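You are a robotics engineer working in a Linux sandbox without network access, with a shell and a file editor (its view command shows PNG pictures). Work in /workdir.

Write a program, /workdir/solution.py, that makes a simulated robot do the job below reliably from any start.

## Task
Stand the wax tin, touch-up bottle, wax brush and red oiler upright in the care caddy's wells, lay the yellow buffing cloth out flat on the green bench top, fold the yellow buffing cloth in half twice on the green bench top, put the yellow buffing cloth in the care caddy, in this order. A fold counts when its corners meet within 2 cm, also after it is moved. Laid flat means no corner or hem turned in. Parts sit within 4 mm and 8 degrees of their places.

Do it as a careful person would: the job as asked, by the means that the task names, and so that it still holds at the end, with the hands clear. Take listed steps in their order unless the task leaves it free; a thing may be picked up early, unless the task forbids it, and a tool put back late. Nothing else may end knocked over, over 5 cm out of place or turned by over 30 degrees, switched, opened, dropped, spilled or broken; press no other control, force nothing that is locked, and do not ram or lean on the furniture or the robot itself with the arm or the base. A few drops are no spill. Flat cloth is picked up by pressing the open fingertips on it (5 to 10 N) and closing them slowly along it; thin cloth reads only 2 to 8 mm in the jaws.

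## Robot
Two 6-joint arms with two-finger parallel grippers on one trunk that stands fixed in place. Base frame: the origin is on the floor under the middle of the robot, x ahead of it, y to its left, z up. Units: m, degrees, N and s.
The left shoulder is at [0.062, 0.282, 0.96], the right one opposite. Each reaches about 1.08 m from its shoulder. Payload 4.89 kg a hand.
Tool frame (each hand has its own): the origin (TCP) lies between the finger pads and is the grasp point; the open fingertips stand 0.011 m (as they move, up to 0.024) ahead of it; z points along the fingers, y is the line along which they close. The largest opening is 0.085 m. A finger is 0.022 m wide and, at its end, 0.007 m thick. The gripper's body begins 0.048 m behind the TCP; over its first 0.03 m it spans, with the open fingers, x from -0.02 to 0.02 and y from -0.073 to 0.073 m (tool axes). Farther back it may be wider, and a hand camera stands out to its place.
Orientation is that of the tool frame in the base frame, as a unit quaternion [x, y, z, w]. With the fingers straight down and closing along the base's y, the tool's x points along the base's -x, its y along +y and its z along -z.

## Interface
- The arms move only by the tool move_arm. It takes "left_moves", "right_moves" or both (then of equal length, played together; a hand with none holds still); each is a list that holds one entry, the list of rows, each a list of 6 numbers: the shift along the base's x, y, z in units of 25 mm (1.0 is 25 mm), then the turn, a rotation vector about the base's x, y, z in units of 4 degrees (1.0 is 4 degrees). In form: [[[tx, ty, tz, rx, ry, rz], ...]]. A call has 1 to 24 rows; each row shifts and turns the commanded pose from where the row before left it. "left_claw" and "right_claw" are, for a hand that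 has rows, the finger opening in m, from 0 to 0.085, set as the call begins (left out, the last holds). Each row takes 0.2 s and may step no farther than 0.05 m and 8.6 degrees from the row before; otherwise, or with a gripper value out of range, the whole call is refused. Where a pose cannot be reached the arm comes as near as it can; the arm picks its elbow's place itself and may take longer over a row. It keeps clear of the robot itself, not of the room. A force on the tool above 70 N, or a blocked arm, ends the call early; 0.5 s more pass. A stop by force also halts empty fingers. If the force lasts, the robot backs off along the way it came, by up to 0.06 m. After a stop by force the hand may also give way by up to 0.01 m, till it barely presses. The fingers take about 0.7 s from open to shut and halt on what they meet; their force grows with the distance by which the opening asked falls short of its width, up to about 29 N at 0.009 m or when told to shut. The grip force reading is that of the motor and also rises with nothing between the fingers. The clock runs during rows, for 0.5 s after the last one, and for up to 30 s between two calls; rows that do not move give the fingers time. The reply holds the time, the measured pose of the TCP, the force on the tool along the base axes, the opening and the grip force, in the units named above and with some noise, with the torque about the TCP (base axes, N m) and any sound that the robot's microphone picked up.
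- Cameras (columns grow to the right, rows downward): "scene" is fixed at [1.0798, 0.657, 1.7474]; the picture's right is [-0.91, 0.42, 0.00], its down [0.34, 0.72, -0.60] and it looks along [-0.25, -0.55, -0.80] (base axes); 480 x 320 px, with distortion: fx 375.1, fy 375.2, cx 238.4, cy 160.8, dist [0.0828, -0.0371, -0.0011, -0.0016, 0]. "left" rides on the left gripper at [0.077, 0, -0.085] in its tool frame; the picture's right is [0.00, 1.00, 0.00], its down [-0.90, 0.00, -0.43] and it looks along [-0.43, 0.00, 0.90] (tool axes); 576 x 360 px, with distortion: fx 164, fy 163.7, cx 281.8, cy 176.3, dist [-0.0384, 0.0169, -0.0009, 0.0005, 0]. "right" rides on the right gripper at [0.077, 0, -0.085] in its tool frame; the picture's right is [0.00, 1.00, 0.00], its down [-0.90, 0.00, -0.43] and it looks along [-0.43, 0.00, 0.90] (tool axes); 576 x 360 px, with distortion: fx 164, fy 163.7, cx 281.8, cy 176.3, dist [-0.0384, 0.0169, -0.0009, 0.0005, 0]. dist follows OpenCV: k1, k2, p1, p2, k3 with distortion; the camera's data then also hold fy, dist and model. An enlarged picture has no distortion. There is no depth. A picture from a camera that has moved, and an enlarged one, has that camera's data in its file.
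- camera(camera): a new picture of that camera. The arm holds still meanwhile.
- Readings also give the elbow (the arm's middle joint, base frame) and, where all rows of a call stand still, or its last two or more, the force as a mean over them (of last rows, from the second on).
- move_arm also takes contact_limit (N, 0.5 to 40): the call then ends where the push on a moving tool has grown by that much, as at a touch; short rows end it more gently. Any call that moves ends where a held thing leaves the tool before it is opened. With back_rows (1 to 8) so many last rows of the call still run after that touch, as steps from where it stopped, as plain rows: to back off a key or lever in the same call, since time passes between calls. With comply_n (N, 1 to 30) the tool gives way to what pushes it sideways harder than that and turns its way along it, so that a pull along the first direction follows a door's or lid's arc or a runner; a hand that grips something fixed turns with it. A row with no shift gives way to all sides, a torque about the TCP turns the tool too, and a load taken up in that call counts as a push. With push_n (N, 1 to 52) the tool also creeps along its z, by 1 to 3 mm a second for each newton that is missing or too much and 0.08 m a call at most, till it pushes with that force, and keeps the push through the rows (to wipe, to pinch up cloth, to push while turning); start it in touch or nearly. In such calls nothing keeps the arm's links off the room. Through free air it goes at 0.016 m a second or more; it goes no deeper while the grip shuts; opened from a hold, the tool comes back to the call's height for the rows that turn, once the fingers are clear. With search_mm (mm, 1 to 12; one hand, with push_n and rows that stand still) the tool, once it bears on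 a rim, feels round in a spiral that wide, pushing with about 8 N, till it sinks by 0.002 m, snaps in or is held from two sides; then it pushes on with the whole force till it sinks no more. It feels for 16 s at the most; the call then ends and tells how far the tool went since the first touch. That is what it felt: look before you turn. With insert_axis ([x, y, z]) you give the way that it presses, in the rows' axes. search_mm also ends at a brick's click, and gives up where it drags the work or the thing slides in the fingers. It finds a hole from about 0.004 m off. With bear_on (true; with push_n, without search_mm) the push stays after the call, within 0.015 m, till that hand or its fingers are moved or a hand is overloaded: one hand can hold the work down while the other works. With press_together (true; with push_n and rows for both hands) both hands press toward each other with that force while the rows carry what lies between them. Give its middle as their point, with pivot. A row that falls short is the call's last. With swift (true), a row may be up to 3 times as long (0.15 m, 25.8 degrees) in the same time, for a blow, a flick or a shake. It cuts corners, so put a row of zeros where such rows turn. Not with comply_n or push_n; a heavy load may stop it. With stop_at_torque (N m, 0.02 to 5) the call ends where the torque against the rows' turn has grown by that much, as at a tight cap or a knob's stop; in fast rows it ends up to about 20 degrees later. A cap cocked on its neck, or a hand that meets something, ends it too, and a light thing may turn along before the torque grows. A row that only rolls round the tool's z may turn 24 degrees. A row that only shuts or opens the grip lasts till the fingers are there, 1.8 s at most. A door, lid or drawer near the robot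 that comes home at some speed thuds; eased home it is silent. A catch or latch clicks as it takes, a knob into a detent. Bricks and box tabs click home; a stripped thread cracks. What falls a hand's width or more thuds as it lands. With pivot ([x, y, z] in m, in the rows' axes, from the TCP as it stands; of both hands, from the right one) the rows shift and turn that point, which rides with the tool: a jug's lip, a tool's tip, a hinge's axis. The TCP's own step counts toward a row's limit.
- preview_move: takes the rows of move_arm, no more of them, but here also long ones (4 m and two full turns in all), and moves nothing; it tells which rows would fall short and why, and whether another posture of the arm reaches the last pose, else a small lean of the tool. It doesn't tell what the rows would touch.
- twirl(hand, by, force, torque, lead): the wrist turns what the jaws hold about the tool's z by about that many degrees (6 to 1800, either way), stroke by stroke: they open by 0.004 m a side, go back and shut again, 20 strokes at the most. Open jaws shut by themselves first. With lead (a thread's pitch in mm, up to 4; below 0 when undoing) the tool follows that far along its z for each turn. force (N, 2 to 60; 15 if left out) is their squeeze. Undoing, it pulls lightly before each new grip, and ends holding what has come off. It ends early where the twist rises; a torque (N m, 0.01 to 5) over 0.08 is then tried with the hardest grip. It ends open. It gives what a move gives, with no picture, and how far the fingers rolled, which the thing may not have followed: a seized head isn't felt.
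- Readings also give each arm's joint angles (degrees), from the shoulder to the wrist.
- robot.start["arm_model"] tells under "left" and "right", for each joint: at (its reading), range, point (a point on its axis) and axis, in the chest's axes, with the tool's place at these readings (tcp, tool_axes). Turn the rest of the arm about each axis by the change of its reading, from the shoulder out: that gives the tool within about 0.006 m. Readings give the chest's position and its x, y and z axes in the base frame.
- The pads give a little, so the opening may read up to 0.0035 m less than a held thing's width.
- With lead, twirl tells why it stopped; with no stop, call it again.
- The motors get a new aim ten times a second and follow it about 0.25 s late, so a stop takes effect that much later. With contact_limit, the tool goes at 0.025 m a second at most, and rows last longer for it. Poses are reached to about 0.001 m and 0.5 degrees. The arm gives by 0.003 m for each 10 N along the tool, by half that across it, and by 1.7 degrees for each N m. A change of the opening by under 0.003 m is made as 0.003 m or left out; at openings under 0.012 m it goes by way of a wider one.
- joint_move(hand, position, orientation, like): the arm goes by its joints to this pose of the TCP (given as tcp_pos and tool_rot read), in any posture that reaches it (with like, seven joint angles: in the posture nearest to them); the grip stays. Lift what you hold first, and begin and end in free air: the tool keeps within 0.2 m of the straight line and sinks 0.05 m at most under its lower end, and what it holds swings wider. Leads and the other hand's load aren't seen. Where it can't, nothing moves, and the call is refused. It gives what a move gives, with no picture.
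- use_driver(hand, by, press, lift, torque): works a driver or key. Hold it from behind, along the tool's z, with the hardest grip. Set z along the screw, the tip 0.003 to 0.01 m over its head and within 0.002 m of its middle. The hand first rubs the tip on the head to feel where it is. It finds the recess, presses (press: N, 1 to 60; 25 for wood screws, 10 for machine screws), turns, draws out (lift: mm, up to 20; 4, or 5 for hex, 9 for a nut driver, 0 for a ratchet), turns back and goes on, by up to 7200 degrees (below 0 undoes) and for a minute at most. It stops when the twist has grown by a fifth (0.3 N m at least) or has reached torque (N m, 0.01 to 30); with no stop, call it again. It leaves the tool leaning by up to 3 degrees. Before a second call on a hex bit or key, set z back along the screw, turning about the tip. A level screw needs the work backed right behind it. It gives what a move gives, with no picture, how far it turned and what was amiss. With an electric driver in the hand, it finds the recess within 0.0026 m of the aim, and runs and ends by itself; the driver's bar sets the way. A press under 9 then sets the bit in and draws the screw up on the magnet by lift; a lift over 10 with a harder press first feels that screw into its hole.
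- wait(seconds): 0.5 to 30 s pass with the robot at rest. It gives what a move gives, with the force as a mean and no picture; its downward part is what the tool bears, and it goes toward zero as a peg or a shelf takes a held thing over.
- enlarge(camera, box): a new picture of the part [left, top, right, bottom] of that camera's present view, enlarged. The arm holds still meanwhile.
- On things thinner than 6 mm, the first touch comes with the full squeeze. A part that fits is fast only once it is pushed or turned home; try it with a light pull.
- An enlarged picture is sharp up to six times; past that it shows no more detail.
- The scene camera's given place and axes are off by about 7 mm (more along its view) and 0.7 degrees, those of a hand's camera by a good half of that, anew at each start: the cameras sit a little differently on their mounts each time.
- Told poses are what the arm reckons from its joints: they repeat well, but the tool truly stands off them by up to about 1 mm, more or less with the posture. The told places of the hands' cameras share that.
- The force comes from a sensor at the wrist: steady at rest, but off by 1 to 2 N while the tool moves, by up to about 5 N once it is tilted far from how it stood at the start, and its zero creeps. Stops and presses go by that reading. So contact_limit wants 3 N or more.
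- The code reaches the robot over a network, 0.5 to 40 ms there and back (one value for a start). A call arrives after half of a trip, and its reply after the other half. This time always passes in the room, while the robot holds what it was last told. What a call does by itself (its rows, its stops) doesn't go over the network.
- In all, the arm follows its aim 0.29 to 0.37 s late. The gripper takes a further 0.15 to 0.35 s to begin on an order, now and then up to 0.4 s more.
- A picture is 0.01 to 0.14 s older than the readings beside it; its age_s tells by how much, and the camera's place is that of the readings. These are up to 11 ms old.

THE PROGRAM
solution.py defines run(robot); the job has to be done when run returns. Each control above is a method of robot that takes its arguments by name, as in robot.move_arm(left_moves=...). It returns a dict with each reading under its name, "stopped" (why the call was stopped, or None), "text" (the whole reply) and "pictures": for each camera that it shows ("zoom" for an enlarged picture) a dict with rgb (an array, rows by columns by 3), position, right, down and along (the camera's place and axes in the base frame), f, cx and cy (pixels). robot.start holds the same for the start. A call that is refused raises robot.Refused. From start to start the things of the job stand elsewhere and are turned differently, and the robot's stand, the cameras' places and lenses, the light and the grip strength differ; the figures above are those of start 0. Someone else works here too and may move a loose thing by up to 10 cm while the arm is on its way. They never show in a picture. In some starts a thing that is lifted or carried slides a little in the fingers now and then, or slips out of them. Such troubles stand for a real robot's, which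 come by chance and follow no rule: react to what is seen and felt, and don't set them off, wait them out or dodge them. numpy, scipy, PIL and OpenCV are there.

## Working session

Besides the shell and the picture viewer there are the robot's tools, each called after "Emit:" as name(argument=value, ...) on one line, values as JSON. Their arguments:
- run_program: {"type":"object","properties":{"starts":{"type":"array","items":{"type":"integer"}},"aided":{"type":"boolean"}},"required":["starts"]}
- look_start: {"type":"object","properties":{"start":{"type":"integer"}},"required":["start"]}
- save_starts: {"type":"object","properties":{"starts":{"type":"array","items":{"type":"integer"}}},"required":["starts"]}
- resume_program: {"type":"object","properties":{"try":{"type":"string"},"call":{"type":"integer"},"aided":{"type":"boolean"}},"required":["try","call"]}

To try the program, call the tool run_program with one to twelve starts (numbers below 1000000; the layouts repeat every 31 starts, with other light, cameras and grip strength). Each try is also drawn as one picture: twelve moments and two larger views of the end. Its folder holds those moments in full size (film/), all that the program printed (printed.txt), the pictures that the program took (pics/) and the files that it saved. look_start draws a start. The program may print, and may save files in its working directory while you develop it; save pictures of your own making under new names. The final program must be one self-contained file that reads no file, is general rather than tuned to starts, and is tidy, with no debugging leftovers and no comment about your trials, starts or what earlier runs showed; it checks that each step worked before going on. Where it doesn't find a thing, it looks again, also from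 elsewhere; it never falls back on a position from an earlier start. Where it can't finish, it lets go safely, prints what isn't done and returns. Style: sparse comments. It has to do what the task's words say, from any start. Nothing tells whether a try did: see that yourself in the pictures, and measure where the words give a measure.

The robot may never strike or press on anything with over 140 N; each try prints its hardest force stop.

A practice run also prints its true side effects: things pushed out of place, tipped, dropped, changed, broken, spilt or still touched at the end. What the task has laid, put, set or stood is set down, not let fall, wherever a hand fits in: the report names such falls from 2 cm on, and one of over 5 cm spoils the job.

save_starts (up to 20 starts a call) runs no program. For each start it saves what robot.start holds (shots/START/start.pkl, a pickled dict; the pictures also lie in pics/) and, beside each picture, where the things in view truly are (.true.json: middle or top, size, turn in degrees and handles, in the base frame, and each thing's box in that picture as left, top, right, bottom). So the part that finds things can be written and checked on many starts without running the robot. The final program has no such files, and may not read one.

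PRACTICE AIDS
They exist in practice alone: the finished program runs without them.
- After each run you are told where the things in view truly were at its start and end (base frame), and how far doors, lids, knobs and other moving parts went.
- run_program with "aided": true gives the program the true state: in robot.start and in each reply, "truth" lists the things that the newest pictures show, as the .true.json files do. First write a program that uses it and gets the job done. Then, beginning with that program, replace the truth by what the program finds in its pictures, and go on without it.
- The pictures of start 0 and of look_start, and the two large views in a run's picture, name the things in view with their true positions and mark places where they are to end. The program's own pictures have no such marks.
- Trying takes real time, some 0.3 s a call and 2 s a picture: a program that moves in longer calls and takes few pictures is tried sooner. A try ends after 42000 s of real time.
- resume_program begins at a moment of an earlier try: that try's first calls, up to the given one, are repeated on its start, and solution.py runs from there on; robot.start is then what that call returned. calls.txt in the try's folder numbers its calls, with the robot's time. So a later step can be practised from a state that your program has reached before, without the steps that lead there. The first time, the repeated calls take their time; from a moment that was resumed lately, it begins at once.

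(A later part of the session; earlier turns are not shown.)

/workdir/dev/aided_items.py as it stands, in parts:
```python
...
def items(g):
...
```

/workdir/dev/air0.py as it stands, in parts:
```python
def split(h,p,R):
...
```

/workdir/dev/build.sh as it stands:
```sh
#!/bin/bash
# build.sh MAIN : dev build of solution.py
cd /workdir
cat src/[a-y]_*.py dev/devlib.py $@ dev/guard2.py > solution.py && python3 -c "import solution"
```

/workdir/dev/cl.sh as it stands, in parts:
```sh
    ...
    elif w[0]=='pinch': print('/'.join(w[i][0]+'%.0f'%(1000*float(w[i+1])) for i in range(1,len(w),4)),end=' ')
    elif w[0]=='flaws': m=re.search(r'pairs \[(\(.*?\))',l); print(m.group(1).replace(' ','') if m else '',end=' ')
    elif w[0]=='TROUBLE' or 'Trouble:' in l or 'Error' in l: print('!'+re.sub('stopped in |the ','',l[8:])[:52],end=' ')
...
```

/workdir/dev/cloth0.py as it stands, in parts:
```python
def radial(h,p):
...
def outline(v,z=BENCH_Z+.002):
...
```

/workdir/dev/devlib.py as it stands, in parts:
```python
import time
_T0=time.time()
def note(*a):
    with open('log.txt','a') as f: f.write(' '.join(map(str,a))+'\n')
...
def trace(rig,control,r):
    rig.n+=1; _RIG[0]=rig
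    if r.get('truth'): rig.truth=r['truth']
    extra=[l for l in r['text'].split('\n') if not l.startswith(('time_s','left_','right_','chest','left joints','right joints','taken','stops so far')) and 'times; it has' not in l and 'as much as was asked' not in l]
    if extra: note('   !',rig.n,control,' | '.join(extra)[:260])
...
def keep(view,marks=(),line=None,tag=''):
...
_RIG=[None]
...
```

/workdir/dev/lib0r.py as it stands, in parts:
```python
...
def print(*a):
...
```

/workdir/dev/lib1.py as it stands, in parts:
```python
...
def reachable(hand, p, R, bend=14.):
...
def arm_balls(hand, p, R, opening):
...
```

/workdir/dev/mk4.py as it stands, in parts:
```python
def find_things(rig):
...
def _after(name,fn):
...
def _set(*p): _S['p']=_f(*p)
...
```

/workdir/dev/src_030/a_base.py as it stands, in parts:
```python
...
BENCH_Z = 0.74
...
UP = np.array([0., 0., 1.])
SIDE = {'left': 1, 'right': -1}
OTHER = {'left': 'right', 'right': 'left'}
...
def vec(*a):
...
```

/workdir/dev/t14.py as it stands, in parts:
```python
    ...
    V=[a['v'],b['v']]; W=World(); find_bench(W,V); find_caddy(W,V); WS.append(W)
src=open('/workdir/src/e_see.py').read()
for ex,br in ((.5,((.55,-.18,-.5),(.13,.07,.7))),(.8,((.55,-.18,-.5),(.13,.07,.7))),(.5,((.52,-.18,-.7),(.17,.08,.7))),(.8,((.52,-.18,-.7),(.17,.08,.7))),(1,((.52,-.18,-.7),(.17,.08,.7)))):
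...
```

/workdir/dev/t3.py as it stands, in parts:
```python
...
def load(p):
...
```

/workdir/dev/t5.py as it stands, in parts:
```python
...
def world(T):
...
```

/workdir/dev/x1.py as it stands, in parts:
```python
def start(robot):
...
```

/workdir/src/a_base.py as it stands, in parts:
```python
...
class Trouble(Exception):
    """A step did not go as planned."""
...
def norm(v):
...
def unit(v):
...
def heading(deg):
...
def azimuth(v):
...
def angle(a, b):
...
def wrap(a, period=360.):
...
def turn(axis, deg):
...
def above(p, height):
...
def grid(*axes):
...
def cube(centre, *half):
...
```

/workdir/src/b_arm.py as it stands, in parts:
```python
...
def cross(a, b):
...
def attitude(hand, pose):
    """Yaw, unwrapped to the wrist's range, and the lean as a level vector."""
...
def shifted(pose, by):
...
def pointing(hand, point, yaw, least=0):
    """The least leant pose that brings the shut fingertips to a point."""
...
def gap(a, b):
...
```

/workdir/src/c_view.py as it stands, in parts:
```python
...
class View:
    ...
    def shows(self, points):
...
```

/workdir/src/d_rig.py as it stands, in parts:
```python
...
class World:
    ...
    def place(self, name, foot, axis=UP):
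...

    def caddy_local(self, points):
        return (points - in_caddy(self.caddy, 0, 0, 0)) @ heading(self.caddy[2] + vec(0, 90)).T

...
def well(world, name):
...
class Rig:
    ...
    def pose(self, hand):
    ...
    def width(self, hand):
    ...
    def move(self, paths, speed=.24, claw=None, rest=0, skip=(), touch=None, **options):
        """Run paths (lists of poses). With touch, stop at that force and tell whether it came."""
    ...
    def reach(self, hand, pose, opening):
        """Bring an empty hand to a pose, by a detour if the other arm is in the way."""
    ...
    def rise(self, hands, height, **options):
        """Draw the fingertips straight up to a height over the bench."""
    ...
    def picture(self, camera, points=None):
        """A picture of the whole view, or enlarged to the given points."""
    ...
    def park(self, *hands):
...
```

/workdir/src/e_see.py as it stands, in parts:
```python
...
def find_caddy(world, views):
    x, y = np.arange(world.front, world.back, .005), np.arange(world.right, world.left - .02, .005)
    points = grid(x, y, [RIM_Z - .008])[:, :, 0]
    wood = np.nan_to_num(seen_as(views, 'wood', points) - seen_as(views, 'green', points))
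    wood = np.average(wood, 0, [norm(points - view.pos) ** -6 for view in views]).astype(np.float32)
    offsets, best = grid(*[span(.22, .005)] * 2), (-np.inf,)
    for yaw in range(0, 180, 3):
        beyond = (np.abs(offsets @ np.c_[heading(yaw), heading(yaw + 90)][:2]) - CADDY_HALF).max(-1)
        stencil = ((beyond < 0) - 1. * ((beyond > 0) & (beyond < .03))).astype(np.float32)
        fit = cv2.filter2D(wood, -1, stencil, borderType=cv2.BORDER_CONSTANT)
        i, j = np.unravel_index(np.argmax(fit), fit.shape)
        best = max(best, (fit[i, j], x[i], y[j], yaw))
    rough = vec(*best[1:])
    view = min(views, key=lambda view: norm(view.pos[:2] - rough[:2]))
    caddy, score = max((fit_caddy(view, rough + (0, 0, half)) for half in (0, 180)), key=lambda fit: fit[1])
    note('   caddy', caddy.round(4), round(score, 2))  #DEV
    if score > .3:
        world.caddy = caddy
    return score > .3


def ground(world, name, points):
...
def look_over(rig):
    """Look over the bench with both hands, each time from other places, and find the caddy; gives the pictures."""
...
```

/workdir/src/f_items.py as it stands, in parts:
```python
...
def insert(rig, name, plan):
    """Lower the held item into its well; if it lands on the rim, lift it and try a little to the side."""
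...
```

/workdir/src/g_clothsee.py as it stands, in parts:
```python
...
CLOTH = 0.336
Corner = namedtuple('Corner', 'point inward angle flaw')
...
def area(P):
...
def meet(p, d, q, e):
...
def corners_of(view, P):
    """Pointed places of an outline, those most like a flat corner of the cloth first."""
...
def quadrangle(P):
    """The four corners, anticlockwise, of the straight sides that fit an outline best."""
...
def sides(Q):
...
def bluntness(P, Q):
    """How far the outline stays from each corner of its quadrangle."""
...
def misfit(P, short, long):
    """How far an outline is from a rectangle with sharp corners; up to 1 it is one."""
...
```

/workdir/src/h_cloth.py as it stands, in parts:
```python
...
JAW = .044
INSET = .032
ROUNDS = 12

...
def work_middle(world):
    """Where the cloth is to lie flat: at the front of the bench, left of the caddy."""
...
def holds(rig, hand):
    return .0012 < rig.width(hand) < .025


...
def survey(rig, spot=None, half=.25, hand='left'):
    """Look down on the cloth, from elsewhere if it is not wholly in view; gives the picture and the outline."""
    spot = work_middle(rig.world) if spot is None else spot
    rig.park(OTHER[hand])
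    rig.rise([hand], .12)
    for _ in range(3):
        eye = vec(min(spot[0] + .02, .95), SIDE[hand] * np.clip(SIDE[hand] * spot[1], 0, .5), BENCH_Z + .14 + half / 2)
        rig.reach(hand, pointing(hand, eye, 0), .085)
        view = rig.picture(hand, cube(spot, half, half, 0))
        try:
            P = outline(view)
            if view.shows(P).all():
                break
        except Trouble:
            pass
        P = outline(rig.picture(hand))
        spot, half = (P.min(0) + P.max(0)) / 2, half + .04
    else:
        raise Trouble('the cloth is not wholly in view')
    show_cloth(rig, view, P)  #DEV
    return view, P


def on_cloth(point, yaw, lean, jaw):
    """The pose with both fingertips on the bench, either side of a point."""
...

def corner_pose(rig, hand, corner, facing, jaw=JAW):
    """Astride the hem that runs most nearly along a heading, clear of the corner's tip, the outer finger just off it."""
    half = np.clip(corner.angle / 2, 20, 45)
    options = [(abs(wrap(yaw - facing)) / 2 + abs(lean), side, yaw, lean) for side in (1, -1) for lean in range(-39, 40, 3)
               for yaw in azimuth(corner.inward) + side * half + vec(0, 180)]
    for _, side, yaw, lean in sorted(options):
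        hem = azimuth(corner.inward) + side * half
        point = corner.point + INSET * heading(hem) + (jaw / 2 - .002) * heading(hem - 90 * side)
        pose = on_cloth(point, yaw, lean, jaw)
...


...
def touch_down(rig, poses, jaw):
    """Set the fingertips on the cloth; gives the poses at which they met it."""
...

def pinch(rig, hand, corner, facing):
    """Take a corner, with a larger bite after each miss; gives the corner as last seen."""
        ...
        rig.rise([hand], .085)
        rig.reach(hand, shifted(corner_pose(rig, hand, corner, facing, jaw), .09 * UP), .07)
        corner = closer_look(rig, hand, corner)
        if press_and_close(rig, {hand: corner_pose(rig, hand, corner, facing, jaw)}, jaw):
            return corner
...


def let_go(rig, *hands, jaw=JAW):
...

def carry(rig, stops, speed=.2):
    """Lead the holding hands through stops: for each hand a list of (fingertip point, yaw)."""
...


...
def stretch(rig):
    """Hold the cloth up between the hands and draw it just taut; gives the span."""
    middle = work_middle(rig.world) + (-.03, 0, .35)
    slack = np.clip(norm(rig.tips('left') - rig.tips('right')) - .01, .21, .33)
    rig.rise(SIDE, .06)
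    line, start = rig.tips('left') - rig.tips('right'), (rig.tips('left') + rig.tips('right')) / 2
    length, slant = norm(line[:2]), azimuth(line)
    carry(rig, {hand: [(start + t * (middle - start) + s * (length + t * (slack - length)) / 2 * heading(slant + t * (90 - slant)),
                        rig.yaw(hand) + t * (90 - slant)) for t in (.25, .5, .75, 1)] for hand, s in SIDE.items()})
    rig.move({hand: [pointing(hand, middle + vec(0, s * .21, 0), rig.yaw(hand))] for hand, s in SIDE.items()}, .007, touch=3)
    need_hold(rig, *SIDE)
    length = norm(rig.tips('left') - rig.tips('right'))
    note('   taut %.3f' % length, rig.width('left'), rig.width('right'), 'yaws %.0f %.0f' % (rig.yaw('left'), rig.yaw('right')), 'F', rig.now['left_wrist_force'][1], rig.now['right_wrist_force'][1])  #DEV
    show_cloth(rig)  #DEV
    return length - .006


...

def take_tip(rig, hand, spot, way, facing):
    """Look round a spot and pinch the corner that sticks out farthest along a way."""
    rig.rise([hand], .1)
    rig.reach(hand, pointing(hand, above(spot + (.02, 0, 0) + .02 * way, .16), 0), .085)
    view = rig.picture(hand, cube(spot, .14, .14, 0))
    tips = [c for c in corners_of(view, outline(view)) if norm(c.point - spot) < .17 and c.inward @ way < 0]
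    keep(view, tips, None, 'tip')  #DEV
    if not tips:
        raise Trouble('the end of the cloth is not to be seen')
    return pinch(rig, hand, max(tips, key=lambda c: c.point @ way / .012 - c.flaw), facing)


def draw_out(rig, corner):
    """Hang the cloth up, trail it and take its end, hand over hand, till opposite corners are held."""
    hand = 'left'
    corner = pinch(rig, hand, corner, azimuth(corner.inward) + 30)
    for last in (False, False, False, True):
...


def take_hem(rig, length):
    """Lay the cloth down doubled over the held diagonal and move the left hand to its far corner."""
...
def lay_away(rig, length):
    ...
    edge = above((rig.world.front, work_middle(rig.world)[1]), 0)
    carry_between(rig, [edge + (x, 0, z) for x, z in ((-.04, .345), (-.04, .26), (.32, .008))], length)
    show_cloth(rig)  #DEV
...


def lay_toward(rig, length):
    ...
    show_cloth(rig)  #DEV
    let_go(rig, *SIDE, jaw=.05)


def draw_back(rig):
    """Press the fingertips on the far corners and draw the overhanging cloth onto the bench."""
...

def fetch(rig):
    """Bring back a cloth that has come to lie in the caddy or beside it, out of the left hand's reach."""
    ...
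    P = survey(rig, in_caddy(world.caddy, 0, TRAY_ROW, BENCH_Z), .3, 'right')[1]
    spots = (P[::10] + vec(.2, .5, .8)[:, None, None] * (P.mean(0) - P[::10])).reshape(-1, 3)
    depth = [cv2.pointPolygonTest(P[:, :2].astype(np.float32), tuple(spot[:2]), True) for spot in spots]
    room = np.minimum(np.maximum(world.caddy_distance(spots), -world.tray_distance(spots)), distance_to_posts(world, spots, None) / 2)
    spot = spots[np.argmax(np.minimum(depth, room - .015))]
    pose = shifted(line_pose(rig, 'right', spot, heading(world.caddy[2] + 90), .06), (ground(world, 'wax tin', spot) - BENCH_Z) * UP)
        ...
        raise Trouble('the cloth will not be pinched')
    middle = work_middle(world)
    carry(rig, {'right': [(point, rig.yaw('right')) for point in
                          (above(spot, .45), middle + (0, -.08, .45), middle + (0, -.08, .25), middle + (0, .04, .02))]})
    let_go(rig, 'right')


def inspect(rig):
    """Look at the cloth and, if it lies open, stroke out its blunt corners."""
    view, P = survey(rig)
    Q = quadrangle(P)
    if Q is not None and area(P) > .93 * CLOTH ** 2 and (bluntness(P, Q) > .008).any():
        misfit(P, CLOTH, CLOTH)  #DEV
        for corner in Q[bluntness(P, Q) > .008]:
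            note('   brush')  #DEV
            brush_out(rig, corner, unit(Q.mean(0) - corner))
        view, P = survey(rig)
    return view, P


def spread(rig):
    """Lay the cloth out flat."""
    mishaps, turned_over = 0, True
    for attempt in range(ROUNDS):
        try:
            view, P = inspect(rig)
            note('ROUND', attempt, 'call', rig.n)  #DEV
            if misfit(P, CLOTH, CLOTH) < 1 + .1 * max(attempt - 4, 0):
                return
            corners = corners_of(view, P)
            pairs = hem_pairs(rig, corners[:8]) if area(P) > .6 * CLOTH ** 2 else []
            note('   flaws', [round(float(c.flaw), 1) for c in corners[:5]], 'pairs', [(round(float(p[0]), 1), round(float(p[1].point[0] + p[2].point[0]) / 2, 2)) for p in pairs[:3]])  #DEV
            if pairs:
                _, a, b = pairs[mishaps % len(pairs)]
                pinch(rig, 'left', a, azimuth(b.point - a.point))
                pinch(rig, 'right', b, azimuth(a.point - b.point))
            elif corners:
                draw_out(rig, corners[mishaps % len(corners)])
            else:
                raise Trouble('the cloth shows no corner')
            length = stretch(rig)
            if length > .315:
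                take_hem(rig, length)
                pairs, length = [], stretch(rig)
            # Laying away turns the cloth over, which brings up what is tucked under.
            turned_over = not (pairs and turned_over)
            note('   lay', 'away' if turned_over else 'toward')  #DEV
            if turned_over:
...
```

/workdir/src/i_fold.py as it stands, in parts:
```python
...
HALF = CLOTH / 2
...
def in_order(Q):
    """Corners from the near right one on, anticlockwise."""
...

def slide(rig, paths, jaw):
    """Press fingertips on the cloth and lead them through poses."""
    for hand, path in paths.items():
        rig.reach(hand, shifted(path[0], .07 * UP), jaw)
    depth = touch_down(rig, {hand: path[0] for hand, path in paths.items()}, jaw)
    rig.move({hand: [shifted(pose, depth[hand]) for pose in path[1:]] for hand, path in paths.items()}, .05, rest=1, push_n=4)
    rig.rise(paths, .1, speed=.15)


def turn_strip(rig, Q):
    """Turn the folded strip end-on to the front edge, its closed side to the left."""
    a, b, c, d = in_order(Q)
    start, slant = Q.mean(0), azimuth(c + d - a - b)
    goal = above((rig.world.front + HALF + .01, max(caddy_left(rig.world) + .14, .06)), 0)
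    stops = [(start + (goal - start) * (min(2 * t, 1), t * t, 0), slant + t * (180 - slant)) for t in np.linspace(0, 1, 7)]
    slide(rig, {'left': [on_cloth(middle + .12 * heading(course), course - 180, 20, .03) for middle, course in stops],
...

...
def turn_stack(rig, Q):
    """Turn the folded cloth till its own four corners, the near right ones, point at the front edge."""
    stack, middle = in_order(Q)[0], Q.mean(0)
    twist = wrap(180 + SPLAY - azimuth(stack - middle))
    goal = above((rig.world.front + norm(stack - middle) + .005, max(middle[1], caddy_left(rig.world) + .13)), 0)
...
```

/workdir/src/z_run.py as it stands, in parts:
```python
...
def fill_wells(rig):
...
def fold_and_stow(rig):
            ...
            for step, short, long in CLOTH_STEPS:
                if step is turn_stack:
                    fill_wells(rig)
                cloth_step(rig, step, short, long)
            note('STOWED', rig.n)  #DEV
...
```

```bash
cd /workdir; for s in 101 103 108 116 117 120; do echo == $s; sed -n '/^FLAT/,$p' runs/030_start$s/log.txt | grep -B1 -A1 '^STEP' | grep -v '^--' | sed 's/  */ /g; s/t=.*//' | paste - - - | cut -c1-230; done; echo; for s in 94 101 103 107 108 116 117 120; do echo -n "$s: "; grep -A1 'lay toward' runs/030_start$s/log.txt | grep -o '\]\] [0-9.]*' | tr '\n' ' '; echo; done; python3 - <<'E'
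import pickle,glob,numpy as np
for f in sorted(glob.glob('shots/*/start.pkl'))[:40]:
    s=pickle.load(open(f,'rb'))['pictures']['scene']; print(f.split('/')[1],np.round(s['position'],2),np.round(s['along'],2),round(s['f']),end=' | ')
E
```

```text
== 101
 cloth [[626, 281, 5], [605, -47, 13], [935, -81, 1], [959, 255, 8]] 1.0 top 13 	STEP first_fold 292	 shape [334. 336. 338. 338.] blunt 4 skew 2 area 1.005
 cloth [[637, 247, 8], [639, -79, 14], [635, -86, 1], [638, 248, 1]] 0.52 top 14 	STEP turn_strip 309	 shape [338. 170. 334. 167.] blunt 5 skew 1 area 0.500
 cloth [[598, -6, 4], [928, -23, 14], [936, -28, 1], [598, -5, 1]] 0.52 top 14 	STEP second_fold 322	 shape [339. 168. 340. 168.] blunt 5 skew 3 area 0.505
 cloth [[616, -46, 6], [609, -35, 1], [608, -36, 3], [611, -43, 1]] 0.27 top 16 	STEP turn_stack 360	 shape [181. 168. 173. 167.] blunt 7 skew 3 area 0.261
 cloth [[610, 21, 6], [612, 34, 1], [610, 34, 3], [607, 27, 1]] 0.28 top 16 	STEP stow 368	 shape [181. 167. 172. 169.] blunt 8 skew 5 area 0.262
== 103
 cloth [[624, 273, 1], [596, -62, 6], [930, -93, 3], [954, 235, 12]] 1.0 top 12 	STEP first_fold 297	 shape [334. 335. 336. 336.] blunt 3 skew 5 area 0.996
 cloth [[639, 251, 2], [641, -84, 8], [643, -90, 1], [640, 248, 1]] 0.51 top 8 	STEP turn_strip 314	 shape [338. 168. 340. 169.] blunt 4 skew 0 area 0.506
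 cloth [[597, -19, 2], [931, -27, 9], [937, -27, 1], [600, -18, 1]] 0.52 top 9 	STEP second_fold 327	 shape [341. 170. 337. 168.] blunt 4 skew 0 area 0.507
 cloth [[613, -38, 3], [624, -43, 1], [616, -39, 1], [613, -37, 2]] 0.25 top 19 	STEP turn_stack 365	 shape [172. 168. 170. 173.] blunt 6 skew 5 area 0.259
 cloth [[606, 30, 3], [612, 19, 1], [607, 27, 1], [606, 31, 2]] 0.27 top 18 	STEP stow 373	 shape [171. 168. 170. 177.] blunt 6 skew 3 area 0.261
== 108
 cloth [[939, -82, 1], [607, -59, 12], [618, 272, 1], [955, 252, 6]] 1.0 top 12 	STEP first_fold 354	 shape [334. 337. 337. 337.] blunt 3 skew 4 area 1.004
 cloth [[638, -79, 1], [646, -64, 14], [666, 260, 1], [675, 220, 1]] 0.49 top 19 	STEP turn_strip 371	 shape [339. 178. 339. 145.] blunt 11 skew 4 area 0.476
 cloth [[944, -82, 3], [610, -60, 11], [622, 270, 1], [951, 250, 16]] 1.0 top 16 	STEP first_fold 613	 shape [340. 337. 335. 337.] blunt 3 skew 1 area 1.008
 cloth [[636, -86, 1], [637, -78, 12], [638, 250, 2], [640, 248, 1]] 0.5 top 12 	STEP turn_strip 630	 shape [340. 168. 336. 168.] blunt 4 skew 1 area 0.502
 cloth [[937, -25, 1], [930, -23, 13], [602, -23, 2], [603, -21, 1]] 0.51 top 13 	STEP second_fold 643	 shape [341. 168. 337. 169.] blunt 4 skew 3 area 0.506
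 cloth [[620, -5, 3], [622, -5, 1], [615, -6, 5], [616, -6, 4]] 0.26 top 17 	STEP turn_stack 681	 shape [173. 168. 172. 173.] blunt 7 skew 3 area 0.260
 cloth [[609, 53, 3], [611, 52, 1], [604, 55, 6], [605, 54, 4]] 0.27 top 17 	STEP stow 689	 shape [172. 169. 172. 175.] blunt 7 skew 2 area 0.262
== 116
 cloth [[632, 282, 4], [604, -46, 20], [932, -85, 2], [966, 248, 1]] 1.0 top 20 	STEP first_fold 311	 shape [337. 338. 334. 336.] blunt 3 skew 6 area 1.001
 cloth [[640, 249, 6], [644, -81, 21], [642, -90, 1], [640, 247, 4]] 0.5 top 21 	STEP turn_strip 328	 shape [342. 169. 336. 169.] blunt 4 skew 0 area 0.507
 cloth [[601, -16, 6], [929, -15, 20], [937, -16, 1], [603, -16, 4]] 0.53 top 20 	STEP second_fold 341	 shape [168. 338. 170. 339.] blunt 4 skew 3 area 0.507
 cloth [[624, -31, 10], [620, -27, 1], [619, -25, 4], [622, -30, 9]] 0.27 top 14 	STEP turn_stack 379	 shape [171. 172. 169. 176.] blunt 3 skew 1 area 0.262
 cloth [[609, 35, 10], [608, 41, 1], [609, 43, 4], [607, 37, 9]] 0.27 top 14 	STEP stow 387	 shape [176. 170. 172. 169.] blunt 3 skew 0 area 0.261
== 117
 cloth [[589, 59, 0], [621, 390, 1], [955, 362, 1], [920, 31, 9]] 1.0 top 9 	STEP first_fold 389	 shape [336. 331. 332. 334.] blunt 4 skew 8 area 0.983
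 cloth [[632, 22, 2], [636, 354, 1], [642, 359, 1], [634, 24, 1]] 0.53 top 8 	STEP turn_strip 406	 shape [169. 338. 168. 335.] blunt 6 skew 1 area 0.502
 cloth [[932, 21, 3], [598, 31, 1], [593, 37, 1], [928, 22, 1]] 0.52 top 8 	STEP second_fold 419	 shape [169. 341. 169. 337.] blunt 7 skew 2 area 0.506
== 120
 cloth [[631, 284, 1], [958, 239, 12], [931, -88, 1], [596, -47, 1]] 1.0 top 12 	STEP first_fold 609	 shape [335. 336. 334. 334.] blunt 5 skew 6 area 0.992
 cloth [[643, 253, 2], [644, 249, 1], [635, -84, 1], [633, -76, 2]] 0.52 top 7 	STEP turn_strip 626	 shape [338. 169. 336. 168.] blunt 4 skew 1 area 0.502
 cloth [[602, -19, 2], [606, -19, 1], [938, -24, 1], [931, -26, 3]] 0.51 top 7 	STEP second_fold 639	 shape [336. 169. 336. 169.] blunt 4 skew 2 area 0.502
 cloth [[623, -37, 5], [622, -35, 4], [621, -35, 2], [631, -40, 1]] 0.26 top 19 	STEP turn_stack 677	 shape [172. 168. 168. 172.] blunt 4 skew 1 area 0.257
 cloth [[606, 30, 5], [607, 32, 4], [606, 32, 2], [610, 23, 1]] 0.27 top 18 	STEP stow 685	 shape [172. 169. 168. 174.] blunt 4 skew 0 area 0.259

94: ]] 0.52 
101: ]] 0.9 ]] 0.91 
103: ]] 0.9 
107: ]] 0.47 
108: ]] 0.87 ]] 0.91 ]] 0.81 ]] 0.96 ]] 0.9 
116: ]] 0.92 
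117: ]] 0.84 ]] 0.91 ]] 0.93 
120: ]] 0.79 ]] 0.77 ]] 0.82 ]] 0.83 ]] 0.89 ]] 0.91 
0 [1.08 0.66 1.75] [-0.25 -0.55 -0.8 ] 375 | 1 [0.94 0.76 1.67] [-0.1  -0.62 -0.77] 332 | 10 [1.02 0.9  1.93] [-0.12 -0.65 -0.75] 419 | 11 [0.99 1.12 1.73] [-0.13 -0.76 -0.63] 419 | 12 [1.12 0.66 1.66] [-0.24 -0.63 -0.74] 376 | 13 [0.75 0.57 1.77] [ 0.05 -0.5  -0.87] 327 | 14 [1.05 0.55 1.77] [-0.2  -0.54 -0.82] 360 | 15 [0.77 0.63 1.7 ] [-0.  -0.6 -0.8] 288 | 16 [0.45 0.35 1.82] [ 0.31 -0.34 -0.89] 282 | 17 [0.91 0.53 1.77] [-0.08 -0.48 -0.87] 347 | 18 [0.83 0.66 1.7 ] [-0.06 -0.62 -0.78] 304 | 19 [1.09 0.89 1.92] [-0.17 -0.65 -0.74] 419 | 2 [0.94 0.87 2.02] [-0.07 -0.58 -0.81] 419 | 20 [1.06 0.84 1.51] [-0.23 -0.75 -0.62] 382 | 21 [0.88 0.66 1.7 ] [-0.04 -0.6  -0.8 ] 327 | 22 [0.66 0.97 1.9 ] [ 0.1  -0.67 -0.74] 412 | 23 [0.88 0.67 1.69] [-0.15 -0.62 -0.77] 331 | 24 [0.95 0.54 1.81] [-0.17 -0.49 -0.85] 362 | 25 [0.74 0.83 1.57] [-0.01 -0.72 -0.69] 330 | 26 [0.82 0.78 1.53] [-0.05 -0.73 -0.68] 337 | 27 [1.05 1.11 1.63] [-0.17 -0.81 -0.56] 419 | 28 [0.52 1.01 1.76] [ 0.15 -0.72 -0.68] 419 | 29 [0.86 0.55 1.8 ] [-0.01 -0.48 -0.88] 339 | 3 [0.86 0.62 1.74] [-0.1  -0.56 -0.82] 347 | 30 [0.88 0.67 1.66] [-0.04 -0.63 -0.78] 317 | 4 [1.11 0.67 1.64] [-0.24 -0.64 -0.73] 388 | 5 [0.96 0.81 1.5 ] [-0.17 -0.76 -0.62] 368 | 6 [1.12 0.78 1.52] [-0.26 -0.74 -0.62] 403 | 7 [0.82 0.75 1.56] [-0.03 -0.72 -0.69] 305 | 8 [0.77 0.99 1.86] [ 0.06 -0.7  -0.71] 416 | 9 [1.13 0.52 1.76] [-0.23 -0.52 -0.82] 412 | 
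```

```bash
cd /workdir; grep -n '   !' runs/030_start103/log.txt | sed -n '20,26p' | cut -c1-300; ls runs/030_start103 | head -80 | tr '\n' ' '; sed -n '283,294p' runs/030_start103/calls.txt | cut -c1-260; cat dev/sm3.sh dev/mk4.py; wc dev/mock.py
```

```text
calls.txt d01.pkl d02.pkl d03.pkl d04.pkl d05.pkl d06.pkl d07.pkl d08.pkl d09.pkl d10.pkl d11.pkl d12.pkl d13.pkl d14.pkl d15.pkl d16.pkl d17.pkl d18.pkl d19.pkl d20.pkl d21.pkl d22.pkl d23.pkl d24.pkl d25.pkl d26.pkl d27.pkl d28.pkl d29.pkl d30.pkl film.png log.txt printed.txt solution.py v01_survey.jpg v02_left.jpg v03_tip.jpg v04_right.jpg v05_tip.jpg v06_left.jpg v07_tip.jpg v08_right.jpg v09_tip.jpg v10_left.jpg v11_tip.jpg v12_left.jpg v13_survey.jpg v14_left.jpg v15_tip.jpg v16_right.jpg v17_tip.jpg v18_left.jpg v19_survey.jpg v20_left.jpg v21_right.jpg v22_survey.jpg v23_survey.jpg v24_survey.jpg v25_survey.jpg v26_survey.jpg v27_level.jpg v28_level.jpg v29_left.jpg v30_right.jpg v31_survey.jpg v32_survey.jpg v33_level.jpg v34_survey.jpg 283 515.7 s move_arm
284 518.9 s move_arm
285 518.9 s enlarge
286 523.6 s move_arm
287 525.1 s move_arm
288 526.6 s move_arm
289 529.7 s move_arm
290 530.8 s move_arm
291 532.0 s move_arm
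292 535.1 s move_arm
293 536.2 s move_arm
294 538.6 s move_arm
cd /workdir; h=$1; shift; for s in $@; do echo "$s $(python3 -W ignore dev/mock.py $s /workdir/dev/$h 2>&1| tail -2 | tr '\n' ' ') $(grep -E '^(TROUBLE|Trouble|[A-Za-z]*Error|<run|   fold|   tray|STOWED)' /tmp/mock/log.txt | cut -c1-130 | tr '\n' ' ')"; done 2>&1 | cut -c1-520
def find_things(rig):
    W=rig.world; rig.rise(SIDE,.14); rig.picture('scene')
    for offsets in ({'right': -.26, 'left': .26}, {'left': .46, 'right': 0}):
        for hand, y in offsets.items(): rig.reach(hand, (vec(.8,y,1.06), tool(0, 8)), .085)
    for h in SIDE: rig.green[h]=vec(np.log(74/96),np.log(82/96),4.42)
    b=true(rig,'bench','top')['top']; c=true(rig,'caddy'); W.front,W.back,W.right,W.left=b[0]-.325,b[0]+.325,b[1]-.52,b[1]+.52
    W.caddy=vec(*c['centre'][:2],c['yaw']) if c else vec(.9,-.25,30)
    for n in ITEMS: W.place(n,well(W,n))
    W.posts['cloth']=[]
_S={'n':0,'st':'heap'}; _rp=Rig.__init__
def _init(self,r):
    global RIG; RIG=self; _rp(self,r)
Rig.__init__=_init
def _after(name,fn):
    old=globals()[name]
    def new(*a,**k):
        r=old(*a,**k); fn(r); return r
    globals()[name]=new
L=.167
def _f(*p): M=work_middle(RIG.world)+UP*.002; return np.array([M+(x,y,0) for x,y in p])
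def _set(*p): _S['p']=_f(*p)
_after('lay_away',lambda r:_set((.1,L),(-L,L),(-L,-L),(.1,-L)))
_after('lay_toward',lambda r:_set((.05,L),(-.2,L),(-.2,-L),(.05,-L)))
_after('draw_back',lambda r:_set((L,L-.03),(L-.03,L),(-L+.03,L),(-L,L-.03),(-L,-L+.03),(-L+.03,-L),(L-.03,-L),(L,-L+.03)))
_after('brush_out',lambda r:_set((L,L),(-L,L),(-L,-L),(L,-L)))
def _rel(y): return y-work_middle(RIG.world)[1]
def _rect(x0,x1,y,w): _set((x1,y+w),(x0,y+w),(x0,y-w),(x1,y-w))
_lg=let_go
def let_go(rig,*h,jaw=JAW):
    _lg(rig,*h,jaw=jaw)
    if jaw==.03: _rect(-.17,-.002,_rel((rig.tips('left')+rig.tips('right'))[1]/2),L)
_sl=slide
def slide(rig,stops,*a):
    _sl(rig,stops,*a); y=_rel(rig.tips('left')[1])
    if len(stops)==2: _rect(-.19,.146,y,L/2); _S['y']=y
    elif a==(.07,): _set(*[vec(-.076,y)+.119*heading(a)[:2] for a in (8,98,188,278)])
_cl=closer_look
def closer_look(rig,hand,c):
    r=_cl(rig,hand,c)
    if holds(rig,'left') and hand=='right' and 'y' in _S: _rect(-.18,-.012,_S['y'],L/2)
    return r
def _poly(names):
    m.wide=.005
    if 'stow' in names and 'survey' in names: return caddy_points(RIG.world.caddy[None],vec((.08,.04),(-.08,.04),(-.08,-.12),(.08,-.12)),.752)[0]
    if 'p' not in _S: _set((.1,.18),(.05,.1),(.06,-.05),(.13,-.05),(.15,.12))
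    if 'hanging_length' in names:
        _S['h']=_S.get('h',0)+1; T=RIG.tips('left' if holds(RIG,'left') else 'right'); k=1 if _S['h']>1+HOPS else .7; return np.array([T,T+(-.04,.04,-.3*k),T+(0,0,-.44*k),T+(.04,-.04,-.3*k)])
    elif 'take_hem' in names and 'pinch' not in names: _set((.08,0),(-.12,.2),(-.12,-.2))
    elif 'draw_out' in names and 'pinch' not in names: s=1 if _S['h']%2 else -1; _set((-.05,-.08*s),(0,-.03*s),(0,.1*s),(-.1,.1*s),(-.1,-.03*s))
    return _S['p']
m.poly=_poly; HOPS=int(__import__('sys').argv[1])%2
_mv=Rig.move
def _move(rig,paths,speed=.24,*a,**k):
    if speed==.007:
        _S['s']=_S.get('s',0)+1; L=.39 if _S['s']==1 else .27; mid=(rig.tips('left')+rig.tips('right'))/2
        return _mv(rig,{h:[pointing(h,mid+vec(0,s*L/2,0),rig.yaw(h))] for h,s in SIDE.items()})
    return _mv(rig,paths,speed,*a,**k)
Rig.move=_move
  60  238 4024 dev/mock.py
```

```bash
cd /workdir; cp -r src dev/src_032; cat > /tmp/e.py <<'E'
import sys; sys.path.insert(0,'dev'); from ed import *
H='src/h_cloth.py'; I='src/i_fold.py'; Z='src/z_run.py'; D='src/d_rig.py'; S='src/e_see.py'
sub(H,"ROUNDS = 12","PRESS = .0015 * UP  # the arm gives this much under about 5 N\nROUNDS = 24")
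sub(H,"""    rig.park(OTHER[hand])
    rig.rise([hand], .12)
    for _ in range(3):
        eye""","""    if not holds(rig, OTHER[hand]):
        rig.park(OTHER[hand])
    rig.rise([hand], .12)
    for _ in range(3):
        eye""")
sub(H,"def corner_pose(rig, hand, corner, facing, jaw=JAW):","def corner_pose(rig, hand, corner, facing, slant, jaw=JAW):")
sub(H,"/ 2 + abs(lean), side, yaw, lean)","/ 2 + abs(lean - slant), side, yaw, lean)")
sub(H,"def pinch(rig, hand, corner, facing):","def pinch(rig, hand, corner, facing, slant=0):")
sub(H,"shifted(corner_pose(rig, hand, corner, facing, jaw), .09 * UP)","shifted(corner_pose(rig, hand, corner, facing, slant, jaw), .09 * UP)")
sub(H,"{hand: corner_pose(rig, hand, corner, facing, jaw)}","{hand: corner_pose(rig, hand, corner, facing, slant, jaw)}")
s=open(H).read()
def cut(s,a,b,new):
    i=s.index(a); j=s.index(b,i) if b else len(s); return s[:i]+new+s[j:]
s=cut(s,"def carry(rig, stops","def carry(rig, stops",'''def slide(rig, paths, jaw):
    """Press fingertips on the cloth and lead them through poses; a hand that holds it lets go only in its turn."""
    depth = {}
    for hand, path in paths.items():
        if holds(rig, hand):
            let_go(rig, hand, jaw=.05)
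        rig.reach(hand, shifted(path[0], .07 * UP), jaw)
        depth.update(touch_down(rig, {hand: path[0]}, jaw))
    note('   slide', {h: (round(depth[h][2] * 1000, 1), rig.now[h + '_wrist_force'][2], round(norm(attitude(h, p[-1])[1]))) for h, p in paths.items()})  #DEV
    rig.move({hand: [shifted(pose, depth[hand] - PRESS) for pose in path] for hand, path in paths.items()}, .05, rest=1)
    note('   slid', {h: rig.now[h + '_wrist_force'] for h in paths})  #DEV
    rig.rise(paths, .07, speed=.15)


''')
s=cut(s,"    slack = np.clip(norm(rig.tips","    rig.move({hand: [pointing(hand, middle + vec(0, s * .21",'''    rig.rise(SIDE, .06)
    line, start = rig.tips('left') - rig.tips('right'), (rig.tips('left') + rig.tips('right')) / 2
    length, slant = max(norm(line), .2), azimuth(line)
    if length > norm(line) and rig.move({hand: [shifted(rig.pose(hand), s * (length * unit(line) - line) / 2)]
                                         for hand, s in SIDE.items()}, .015, touch=4):
        raise Trouble('the hands hold the cloth too close together')
    slack = np.clip(length - .01, .2, .33)
    carry(rig, {hand: [(start + t * (middle - start) + s * (length + t * (slack - length)) / 2 * heading(slant + t * (90 - slant)),
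                        rig.yaw(hand) + t * (90 - slant)) for t in (.25, .5, .75, 1)] for hand, s in SIDE.items()})
''')
s=cut(s,"def take_tip","def draw_out",'''def take_tip(rig, hand, spot, way, facing):
    """Look round a spot and pinch the corner that sticks out farthest along a way."""
    rig.rise([hand], .1)
    for _ in range(3):
        rig.reach(hand, pointing(hand, above(spot + (.02, 0, 0) + .02 * way, .16), 0), .085)
        view = rig.picture(hand, cube(spot, .14, .14, 0))
        P = outline(view)
        spot = P[np.argmax(P @ way)]
        if view.shows(cube(spot, .015, .015, 0)).all():
            break
    tips = [c for c in corners_of(view, P) if (spot - c.point) @ way < .07 and c.inward @ way < 0]
    keep(view, tips, None, 'tip')  #DEV
    return pinch(rig, hand, max(tips, key=lambda c: c.point @ way / .012 - c.flaw, default=Corner(spot, -way, 90, 0)), facing)


''')
s=s.replace("(-.04, .26), (.32, .008)","(-.04, .26), (.335, .008)")
s=cut(s,"    let_go(rig, *SIDE, jaw=.05)\n\n\ndef draw_back","def fetch",'''    let_go(rig, 'left', jaw=.05)
    P = survey(rig, work_middle(rig.world) - (.04, 0, 0))[1]
    note('   on bench %.2f' % (area(np.maximum(P, (edge[0], -9, 0))) / CLOTH ** 2))  #DEV
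    if area(np.maximum(P, (edge[0], -9, 0))) < .52 * CLOTH ** 2:
        raise Trouble('too much of the cloth hangs over the edge')
    draw_back(rig, P)


def inner_points(P):
    """A raster of points over an outline, and how far inside it each lies."""
    points = grid(*[np.arange(low, high + .001, .004) for low, high in zip(P.min(0), P.max(0))]).reshape(-1, 3)
    polygon = P[::3, :2].astype(np.float32)
    return points, np.array([cv2.pointPolygonTest(polygon, (x, y), True) for x, y, _ in points])


def draw_back(rig, P):
    """Press the fingertips on the far corners and draw the cloth clear of the front edge."""
    points, inside = inner_points(P)
    left, right = [points[np.argmax(points @ (1, s, 0) + 9 * np.minimum(inside, .028))] for s in SIDE.values()]
    if norm(left - right) < .14:
        raise Trouble('the far hem is bunched up')
    paths = {}
    for (hand, s), here in zip(SIDE.items(), (left, right)):
        there = vec(rig.world.front + CLOTH, (left[1] + right[1] + s * (norm(left - right) + .001)) / 2, 0)
        options = [[on_cloth(point, radial(hand, there), lean, .03) for point in (here, there)] for lean in range(0, 50, 3)]
        paths[hand] = next((path for path in options if reachable(hand, shifted(path[1], .07 * UP))), options[-1])
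    slide(rig, paths, .03)


def stroke_out(rig, corner, inward):
    """Stroke outward just above the cloth and press its corner, which may have curled up."""
    hand = 'left' if corner[1] > 0 else 'right'
    yaw = radial(hand, corner) + wrap(azimuth(inward) + 90 - radial(hand, corner), 180)
    end = pointing(hand, above(corner + .008 * inward, .001), yaw)
    start = shifted(end, .06 * inward)
    rig.park(OTHER[hand])
    rig.rise([hand], .06)
    depth = touch_down(rig, {hand: start}, 0)[hand]
    rig.move({hand: [shifted(start, depth + .003 * UP), shifted(end, depth + .003 * UP), shifted(end, depth - PRESS)]}, .05, rest=8)
    rig.rise([hand], .06)


def make_room(a, b):
    """How far two hands lean apart to take corners that lie close together."""
    return np.interp(norm(a.point - b.point), (.15, .25), (21, 0))


def hem_pairs(rig, corners, shortest):
    """Pairs of corners (left hand's, right hand's) that may end one hem, likeliest first."""
    pairs = []
    for a, b in product(corners, corners):
        line = a.point - b.point
        way = np.sign(cross(line, a.inward + b.inward)[2])
        if shortest < norm(line) < CLOTH + .03 and 10 < azimuth(line) < 150:
            try:
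                poses = [corner_pose(rig, hand, c, azimuth(-SIDE[hand] * line), make_room(a, b)) for hand, c in zip(SIDE, (a, b))]
            except Trouble:
                continue
            if gap(*[arm_balls(hand, pose, .07) for hand, pose in zip(SIDE, poses)]) > .025:
                square = (angle(a.inward, heading(azimuth(-line) - 45 * way))
                          + angle(b.inward, heading(azimuth(line) + 45 * way)))
                askew = sum(abs(R[:, 1] @ unit(line)) for _, R in poses)
                remote = max(a.point[0], b.point[0]) - rig.world.front
                pairs.append((a.flaw + b.flaw + (abs(CLOTH - norm(line)) + remote) / .05 + square / 40 + 2 * askew + way, a, b))
    note('   pairs', [(round(float(p[0]), 1), int(1000 * norm(p[1].point - p[2].point)), round(float(p[1].point[0] + p[2].point[0]) / 2, 2)) for p in sorted(pairs, key=lambda pair: pair[0])[:3]])  #DEV
    return [pair[1:] for pair in sorted(pairs, key=lambda pair: pair[0])]


def bring_home(rig, hand):
    """Lift the held cloth clear of everything and lower it onto the free part of the bench."""
    middle = work_middle(rig.world)
    rig.rise([hand], .2, speed=.15)
    stops = above(rig.tips(hand), .46), middle + .46 * UP, middle + .28 * UP, middle + (0, SIDE[hand] * .08, .015)
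    carry(rig, {hand: [(stop, rig.yaw(hand)) for stop in stops]}, .16)


def give_up_hold(rig):
    """Let go of the cloth where it lies safe, and draw both hands back."""
    held = [hand for hand in SIDE if holds(rig, hand)]
    keeper = next((hand for hand in held if rig.tips(hand)[2] > BENCH_Z + .03 or rig.tips(hand)[0] < rig.world.front - .02), None)
    for hand in sorted(SIDE, key=lambda hand: hand == keeper):
        if hand == keeper:
            with suppress(Trouble):
                bring_home(rig, hand)
        with suppress(Trouble):
            let_go(rig, hand, jaw=max(rig.width(hand), JAW))
            rig.park(hand)


''')
s=cut(s,"    spots = (P[::10]","    room = np.minimum(np.maximum(world.caddy","    spots, inside = inner_points(P)\n")
s=s.replace("np.minimum(depth, room - .015)","np.minimum(inside, room - .015)")
s=cut(s,"    middle = work_middle(world)\n    carry(rig, {'right'","    let_go(rig, 'right')","    bring_home(rig, 'right')\n")
s=cut(s,"def inspect",None,'''def inspect(rig):
    """Look at the cloth; if it lies open, draw it clear of the front edge and stroke out its corners."""
    view, P = survey(rig)
    if area(P) > .7 * CLOTH ** 2 and P[:, 0].min() < rig.world.front + .005:
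        note('   redraw')  #DEV
        draw_back(rig, P)
        view, P = survey(rig)
    Q = quadrangle(P)
    if Q is not None and area(P) > .93 * CLOTH ** 2:
        misfit(P, CLOTH, CLOTH)  #DEV
        rough = Q if area(P) > .97 * CLOTH ** 2 else Q[bluntness(P, Q) > .008]
        for corner in rough[np.argsort(-rough[:, 1])]:
            note('   brush')  #DEV
            stroke_out(rig, corner, unit(Q.mean(0) - corner))
        if len(rough):
            view, P = survey(rig)
    return view, P


def spread(rig):
    """Lay the cloth out flat: roughly at first, then in passes from its two near corners."""
    mishaps = passes = 0
    for attempt in range(ROUNDS):
        try:
            view, P = inspect(rig)
            note('ROUND', attempt, 'call', rig.n)  #DEV
            if misfit(P, CLOTH, CLOTH) < 1.1:
                return
            corners = corners_of(view, P)
            promising = area(P) > .45 * CLOTH ** 2 and passes < 7 and mishaps < 3
            pairs = hem_pairs(rig, corners[:8], .3 if passes else .15) if promising else []
            if pairs:
                a, b = pairs[mishaps // 2 % len(pairs)]
                pinch(rig, 'left', a, azimuth(b.point - a.point), make_room(a, b))
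                pinch(rig, 'right', b, azimuth(a.point - b.point), make_room(a, b))
                passes += 1
            elif corners:
                draw_out(rig, corners[mishaps % len(corners)])
                passes = 0
            else:
                raise Trouble('the cloth shows no corner')
            length = stretch(rig)
            if length > .315:
                take_hem(rig, length)
                passes, length = 0, stretch(rig)
            note('   lay', 'toward' if passes % 2 else 'away')  #DEV
            # Laying away turns the cloth over, which brings up what is tucked under.
            (lay_toward if passes % 2 else lay_away)(rig, length)
            mishaps = 0
        except Trouble:
            note('TROUBLE', __import__('sys').exc_info()[1])  #DEV
            give_up_hold(rig)
            mishaps += 1
            if mishaps > 6:
                raise
    raise Trouble('the cloth does not lie flat')
''')
open(H,'w').write(s)
s=open(I).read()
s=cut(s,"def slide","def turn_strip",'''def check_fold(Q, width):
    """Judge by the sides of a fold whose corners lie at the front how well these meet."""
    right, _, left, near = sides(in_order(Q))
    note('   gap %.0f' % (1000 * np.hypot(2 * (max(left, right) - HALF), near - width)), (sides(in_order(Q)) * 1000).round())  #DEV
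    if np.hypot(2 * (max(left, right) - HALF), near - width) > .018:
        raise Trouble('the corners of the fold do not meet')


''')
s=s.replace('''its closed side to the left."""\n''','''its closed side to the left."""\n    check_fold(Q, CLOTH)\n''')
s=s.replace('''point at the front edge."""\n''','''point at the front edge."""\n    check_fold(Q, HALF)\n''')
open(I,'w').write(s)
sub(Z,"                if step is turn_stack:\n                    fill_wells(rig)\n","                if step is turn_stack:\n                    look_over(rig)\n")
sub(D,"    def caddy_local(self","""    def place_caddy(self, caddy):
        self.caddy = caddy
        for name in self.seated:
            self.place(name, well(self, name))

    def caddy_local(self""")
sub(S,"""    world.caddy = caddy
    for other in world.seated:
        world.place(other, well(world, other))
""","    world.place_caddy(caddy)\n")
sub(S,"        world.caddy = caddy\n","        world.place_caddy(caddy)\n")
sub('dev/devlib.py',"    rig.n+=1; _RIG[0]=rig\n","    rig.n+=1; _RIG[0]=rig\n    if rig.now['time_s']>CAP: raise RuntimeError('cap')\n")
sub('dev/devlib.py',"_T0=time.time()\n","_T0=time.time(); CAP=1700\n")
sub('dev/cl.sh',"elif w[0]=='flaws': m=","elif w[0]=='on': print('ob'+w[2][1:],end=' ')\n    elif w[0]=='redraw': print('RD',end=' ')\n    elif w[0]=='gap': print('gap'+w[1],end=' ')\n    elif w[0]=='pairs': m=")
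sub('dev/mk4.py',"def find_things(rig):","def fill_wells(rig): look_over(rig)\ndef look_over(rig):")
sub('dev/mk4.py',"'brush_out'","'stroke_out'")
sub('dev/mk4.py',"_after('lay_toward',lambda r:_set((.05,L),(-.2,L),(-.2,-L),(.05,-L)))\n","")
sub('dev/mk4.py',"    if jaw==.03: _rect","    if jaw==.05: _set((.07,L),(-.2,L),(-.24,-L),(.07,-L))\n    if jaw==.03: _rect")
E
python3 /tmp/e.py && bash dev/build.sh src/z_run.py && time bash dev/sm3.sh mk4.py 0 1 2 29
```

```text
0 sim 342.3999999999919     fold {'left': ([0.79, 0.33], 90, 0), 'right': ([0.79, 0.03], 90, 0)}    tray way 135 (213) lean 35 STOWED 238 
1 sim 366.0999999999911     fold {'left': ([0.79, 0.36], 90, 0), 'right': ([0.79, 0.06], 90, 0)}    tray way -135 (184) lean 35 STOWED 257 
2 sim 340.59999999999195     fold {'left': ([0.85, 0.28], 90, 0), 'right': ([0.85, -0.02], 90, 0)}    tray way -45 (139) lean 35 STOWED 238 
29 sim 365.49999999999113     fold {'left': ([0.84, 0.3], 90, 0), 'right': ([0.84, -0.0], 90, 2)}    tray way -45 (218) lean 35 STOWED 257 
real	0m10.251s
user	0m10.450s
sys	0m0.678s
```

```bash
cd /workdir; sed -i 's/return .0012 < rig.width(hand) < .025/return .0012 < rig.width(hand) < .018/' src/h_cloth.py; cat > dev/final.sh <<'E'
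#!/bin/bash
# final build: strips the #DEV lines
cd /workdir
cat src/[a-z]_*.py | grep -v '#DEV$' > solution.py && python3 -c "import solution" && wc solution.py
E
bash dev/final.sh; bash dev/build.sh src/z_run.py && bash dev/sm3.sh mk4.py 3 6 9 13 20 24 25 26 28 | cut -c1-250
```

```text
 1846 11116 84777 solution.py
3 sim 365.09999999999116     fold {'left': ([0.8, 0.35], 90, 0), 'right': ([0.8, 0.05], 90, 0)}    tray way -45 (170) lean 35 STOWED 257 
6 sim 341.79999999999194     fold {'left': ([0.8, 0.35], 90, 0), 'right': ([0.79, 0.04], 90, 0)}    tray way 45 (197) lean 35 STOWED 238 
9 sim 366.4999999999911     fold {'left': ([0.79, 0.34], 90, 0), 'right': ([0.79, 0.04], 90, 0)}    tray way 135 (172) lean 35 STOWED 257 
13 sim 365.49999999999113     fold {'left': ([0.8, 0.35], 90, 0), 'right': ([0.8, 0.05], 90, 0)}    tray way 45 (176) lean 35 STOWED 257 
20 sim 1702.5000000001733  TROUBLE the cloth does not lie flat RuntimeError: cap 
24 sim 336.89999999999213     fold {'left': ([0.8, 0.35], 90, 0), 'right': ([0.8, 0.04], 90, 0)}    tray way -45 (150) lean 35 STOWED 237 
25 sim 365.49999999999113     fold {'left': ([0.79, 0.37], 90, 0), 'right': ([0.79, 0.07], 90, 0)}    tray way 45 (202) lean 35 STOWED 257 
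26 sim 341.199999999992     fold {'left': ([0.79, 0.35], 90, 0), 'right': ([0.79, 0.04], 90, 0)}    tray way -45 (170) lean 35 STOWED 238 
28 sim 341.9999999999919     fold {'left': ([0.8, 0.34], 90, 0), 'right': ([0.8, 0.04], 90, 0)}    tray way -135 (184) lean 35 STOWED 238 
```

```bash
cd /workdir; bash dev/sm3.sh mk4.py 20 >/dev/null; grep -E 'shape|ROUND|pairs|lay|on bench|redraw' /tmp/mock/log.txt | head -16 | cut -c1-150
```

```text
ROUND 0 call 10
   shape [174. 158.  92. 299.] blunt 75 skew 134 area 0.170
   lay away
ROUND 1 call 81
   shape [279. 347. 278. 345.] blunt 4 skew 0 area 0.853
   pairs [(0.9, 341, 0.62), (9.5, 343, 0.9)]
   lay toward
   on bench 0.85
   shape [347. 346. 346. 347.] blunt 22 skew 0 area 1.043
ROUND 2 call 140
   shape [347. 347. 346. 345.] blunt 4 skew 0 area 1.061
   pairs [(0.9, 341, 0.62), (12.6, 341, 0.97)]
   lay away
ROUND 3 call 166
   shape [345. 279. 347. 278.] blunt 4 skew 0 area 0.853
   pairs [(0.9, 341, 0.63), (9.4, 343, 0.9)]
```

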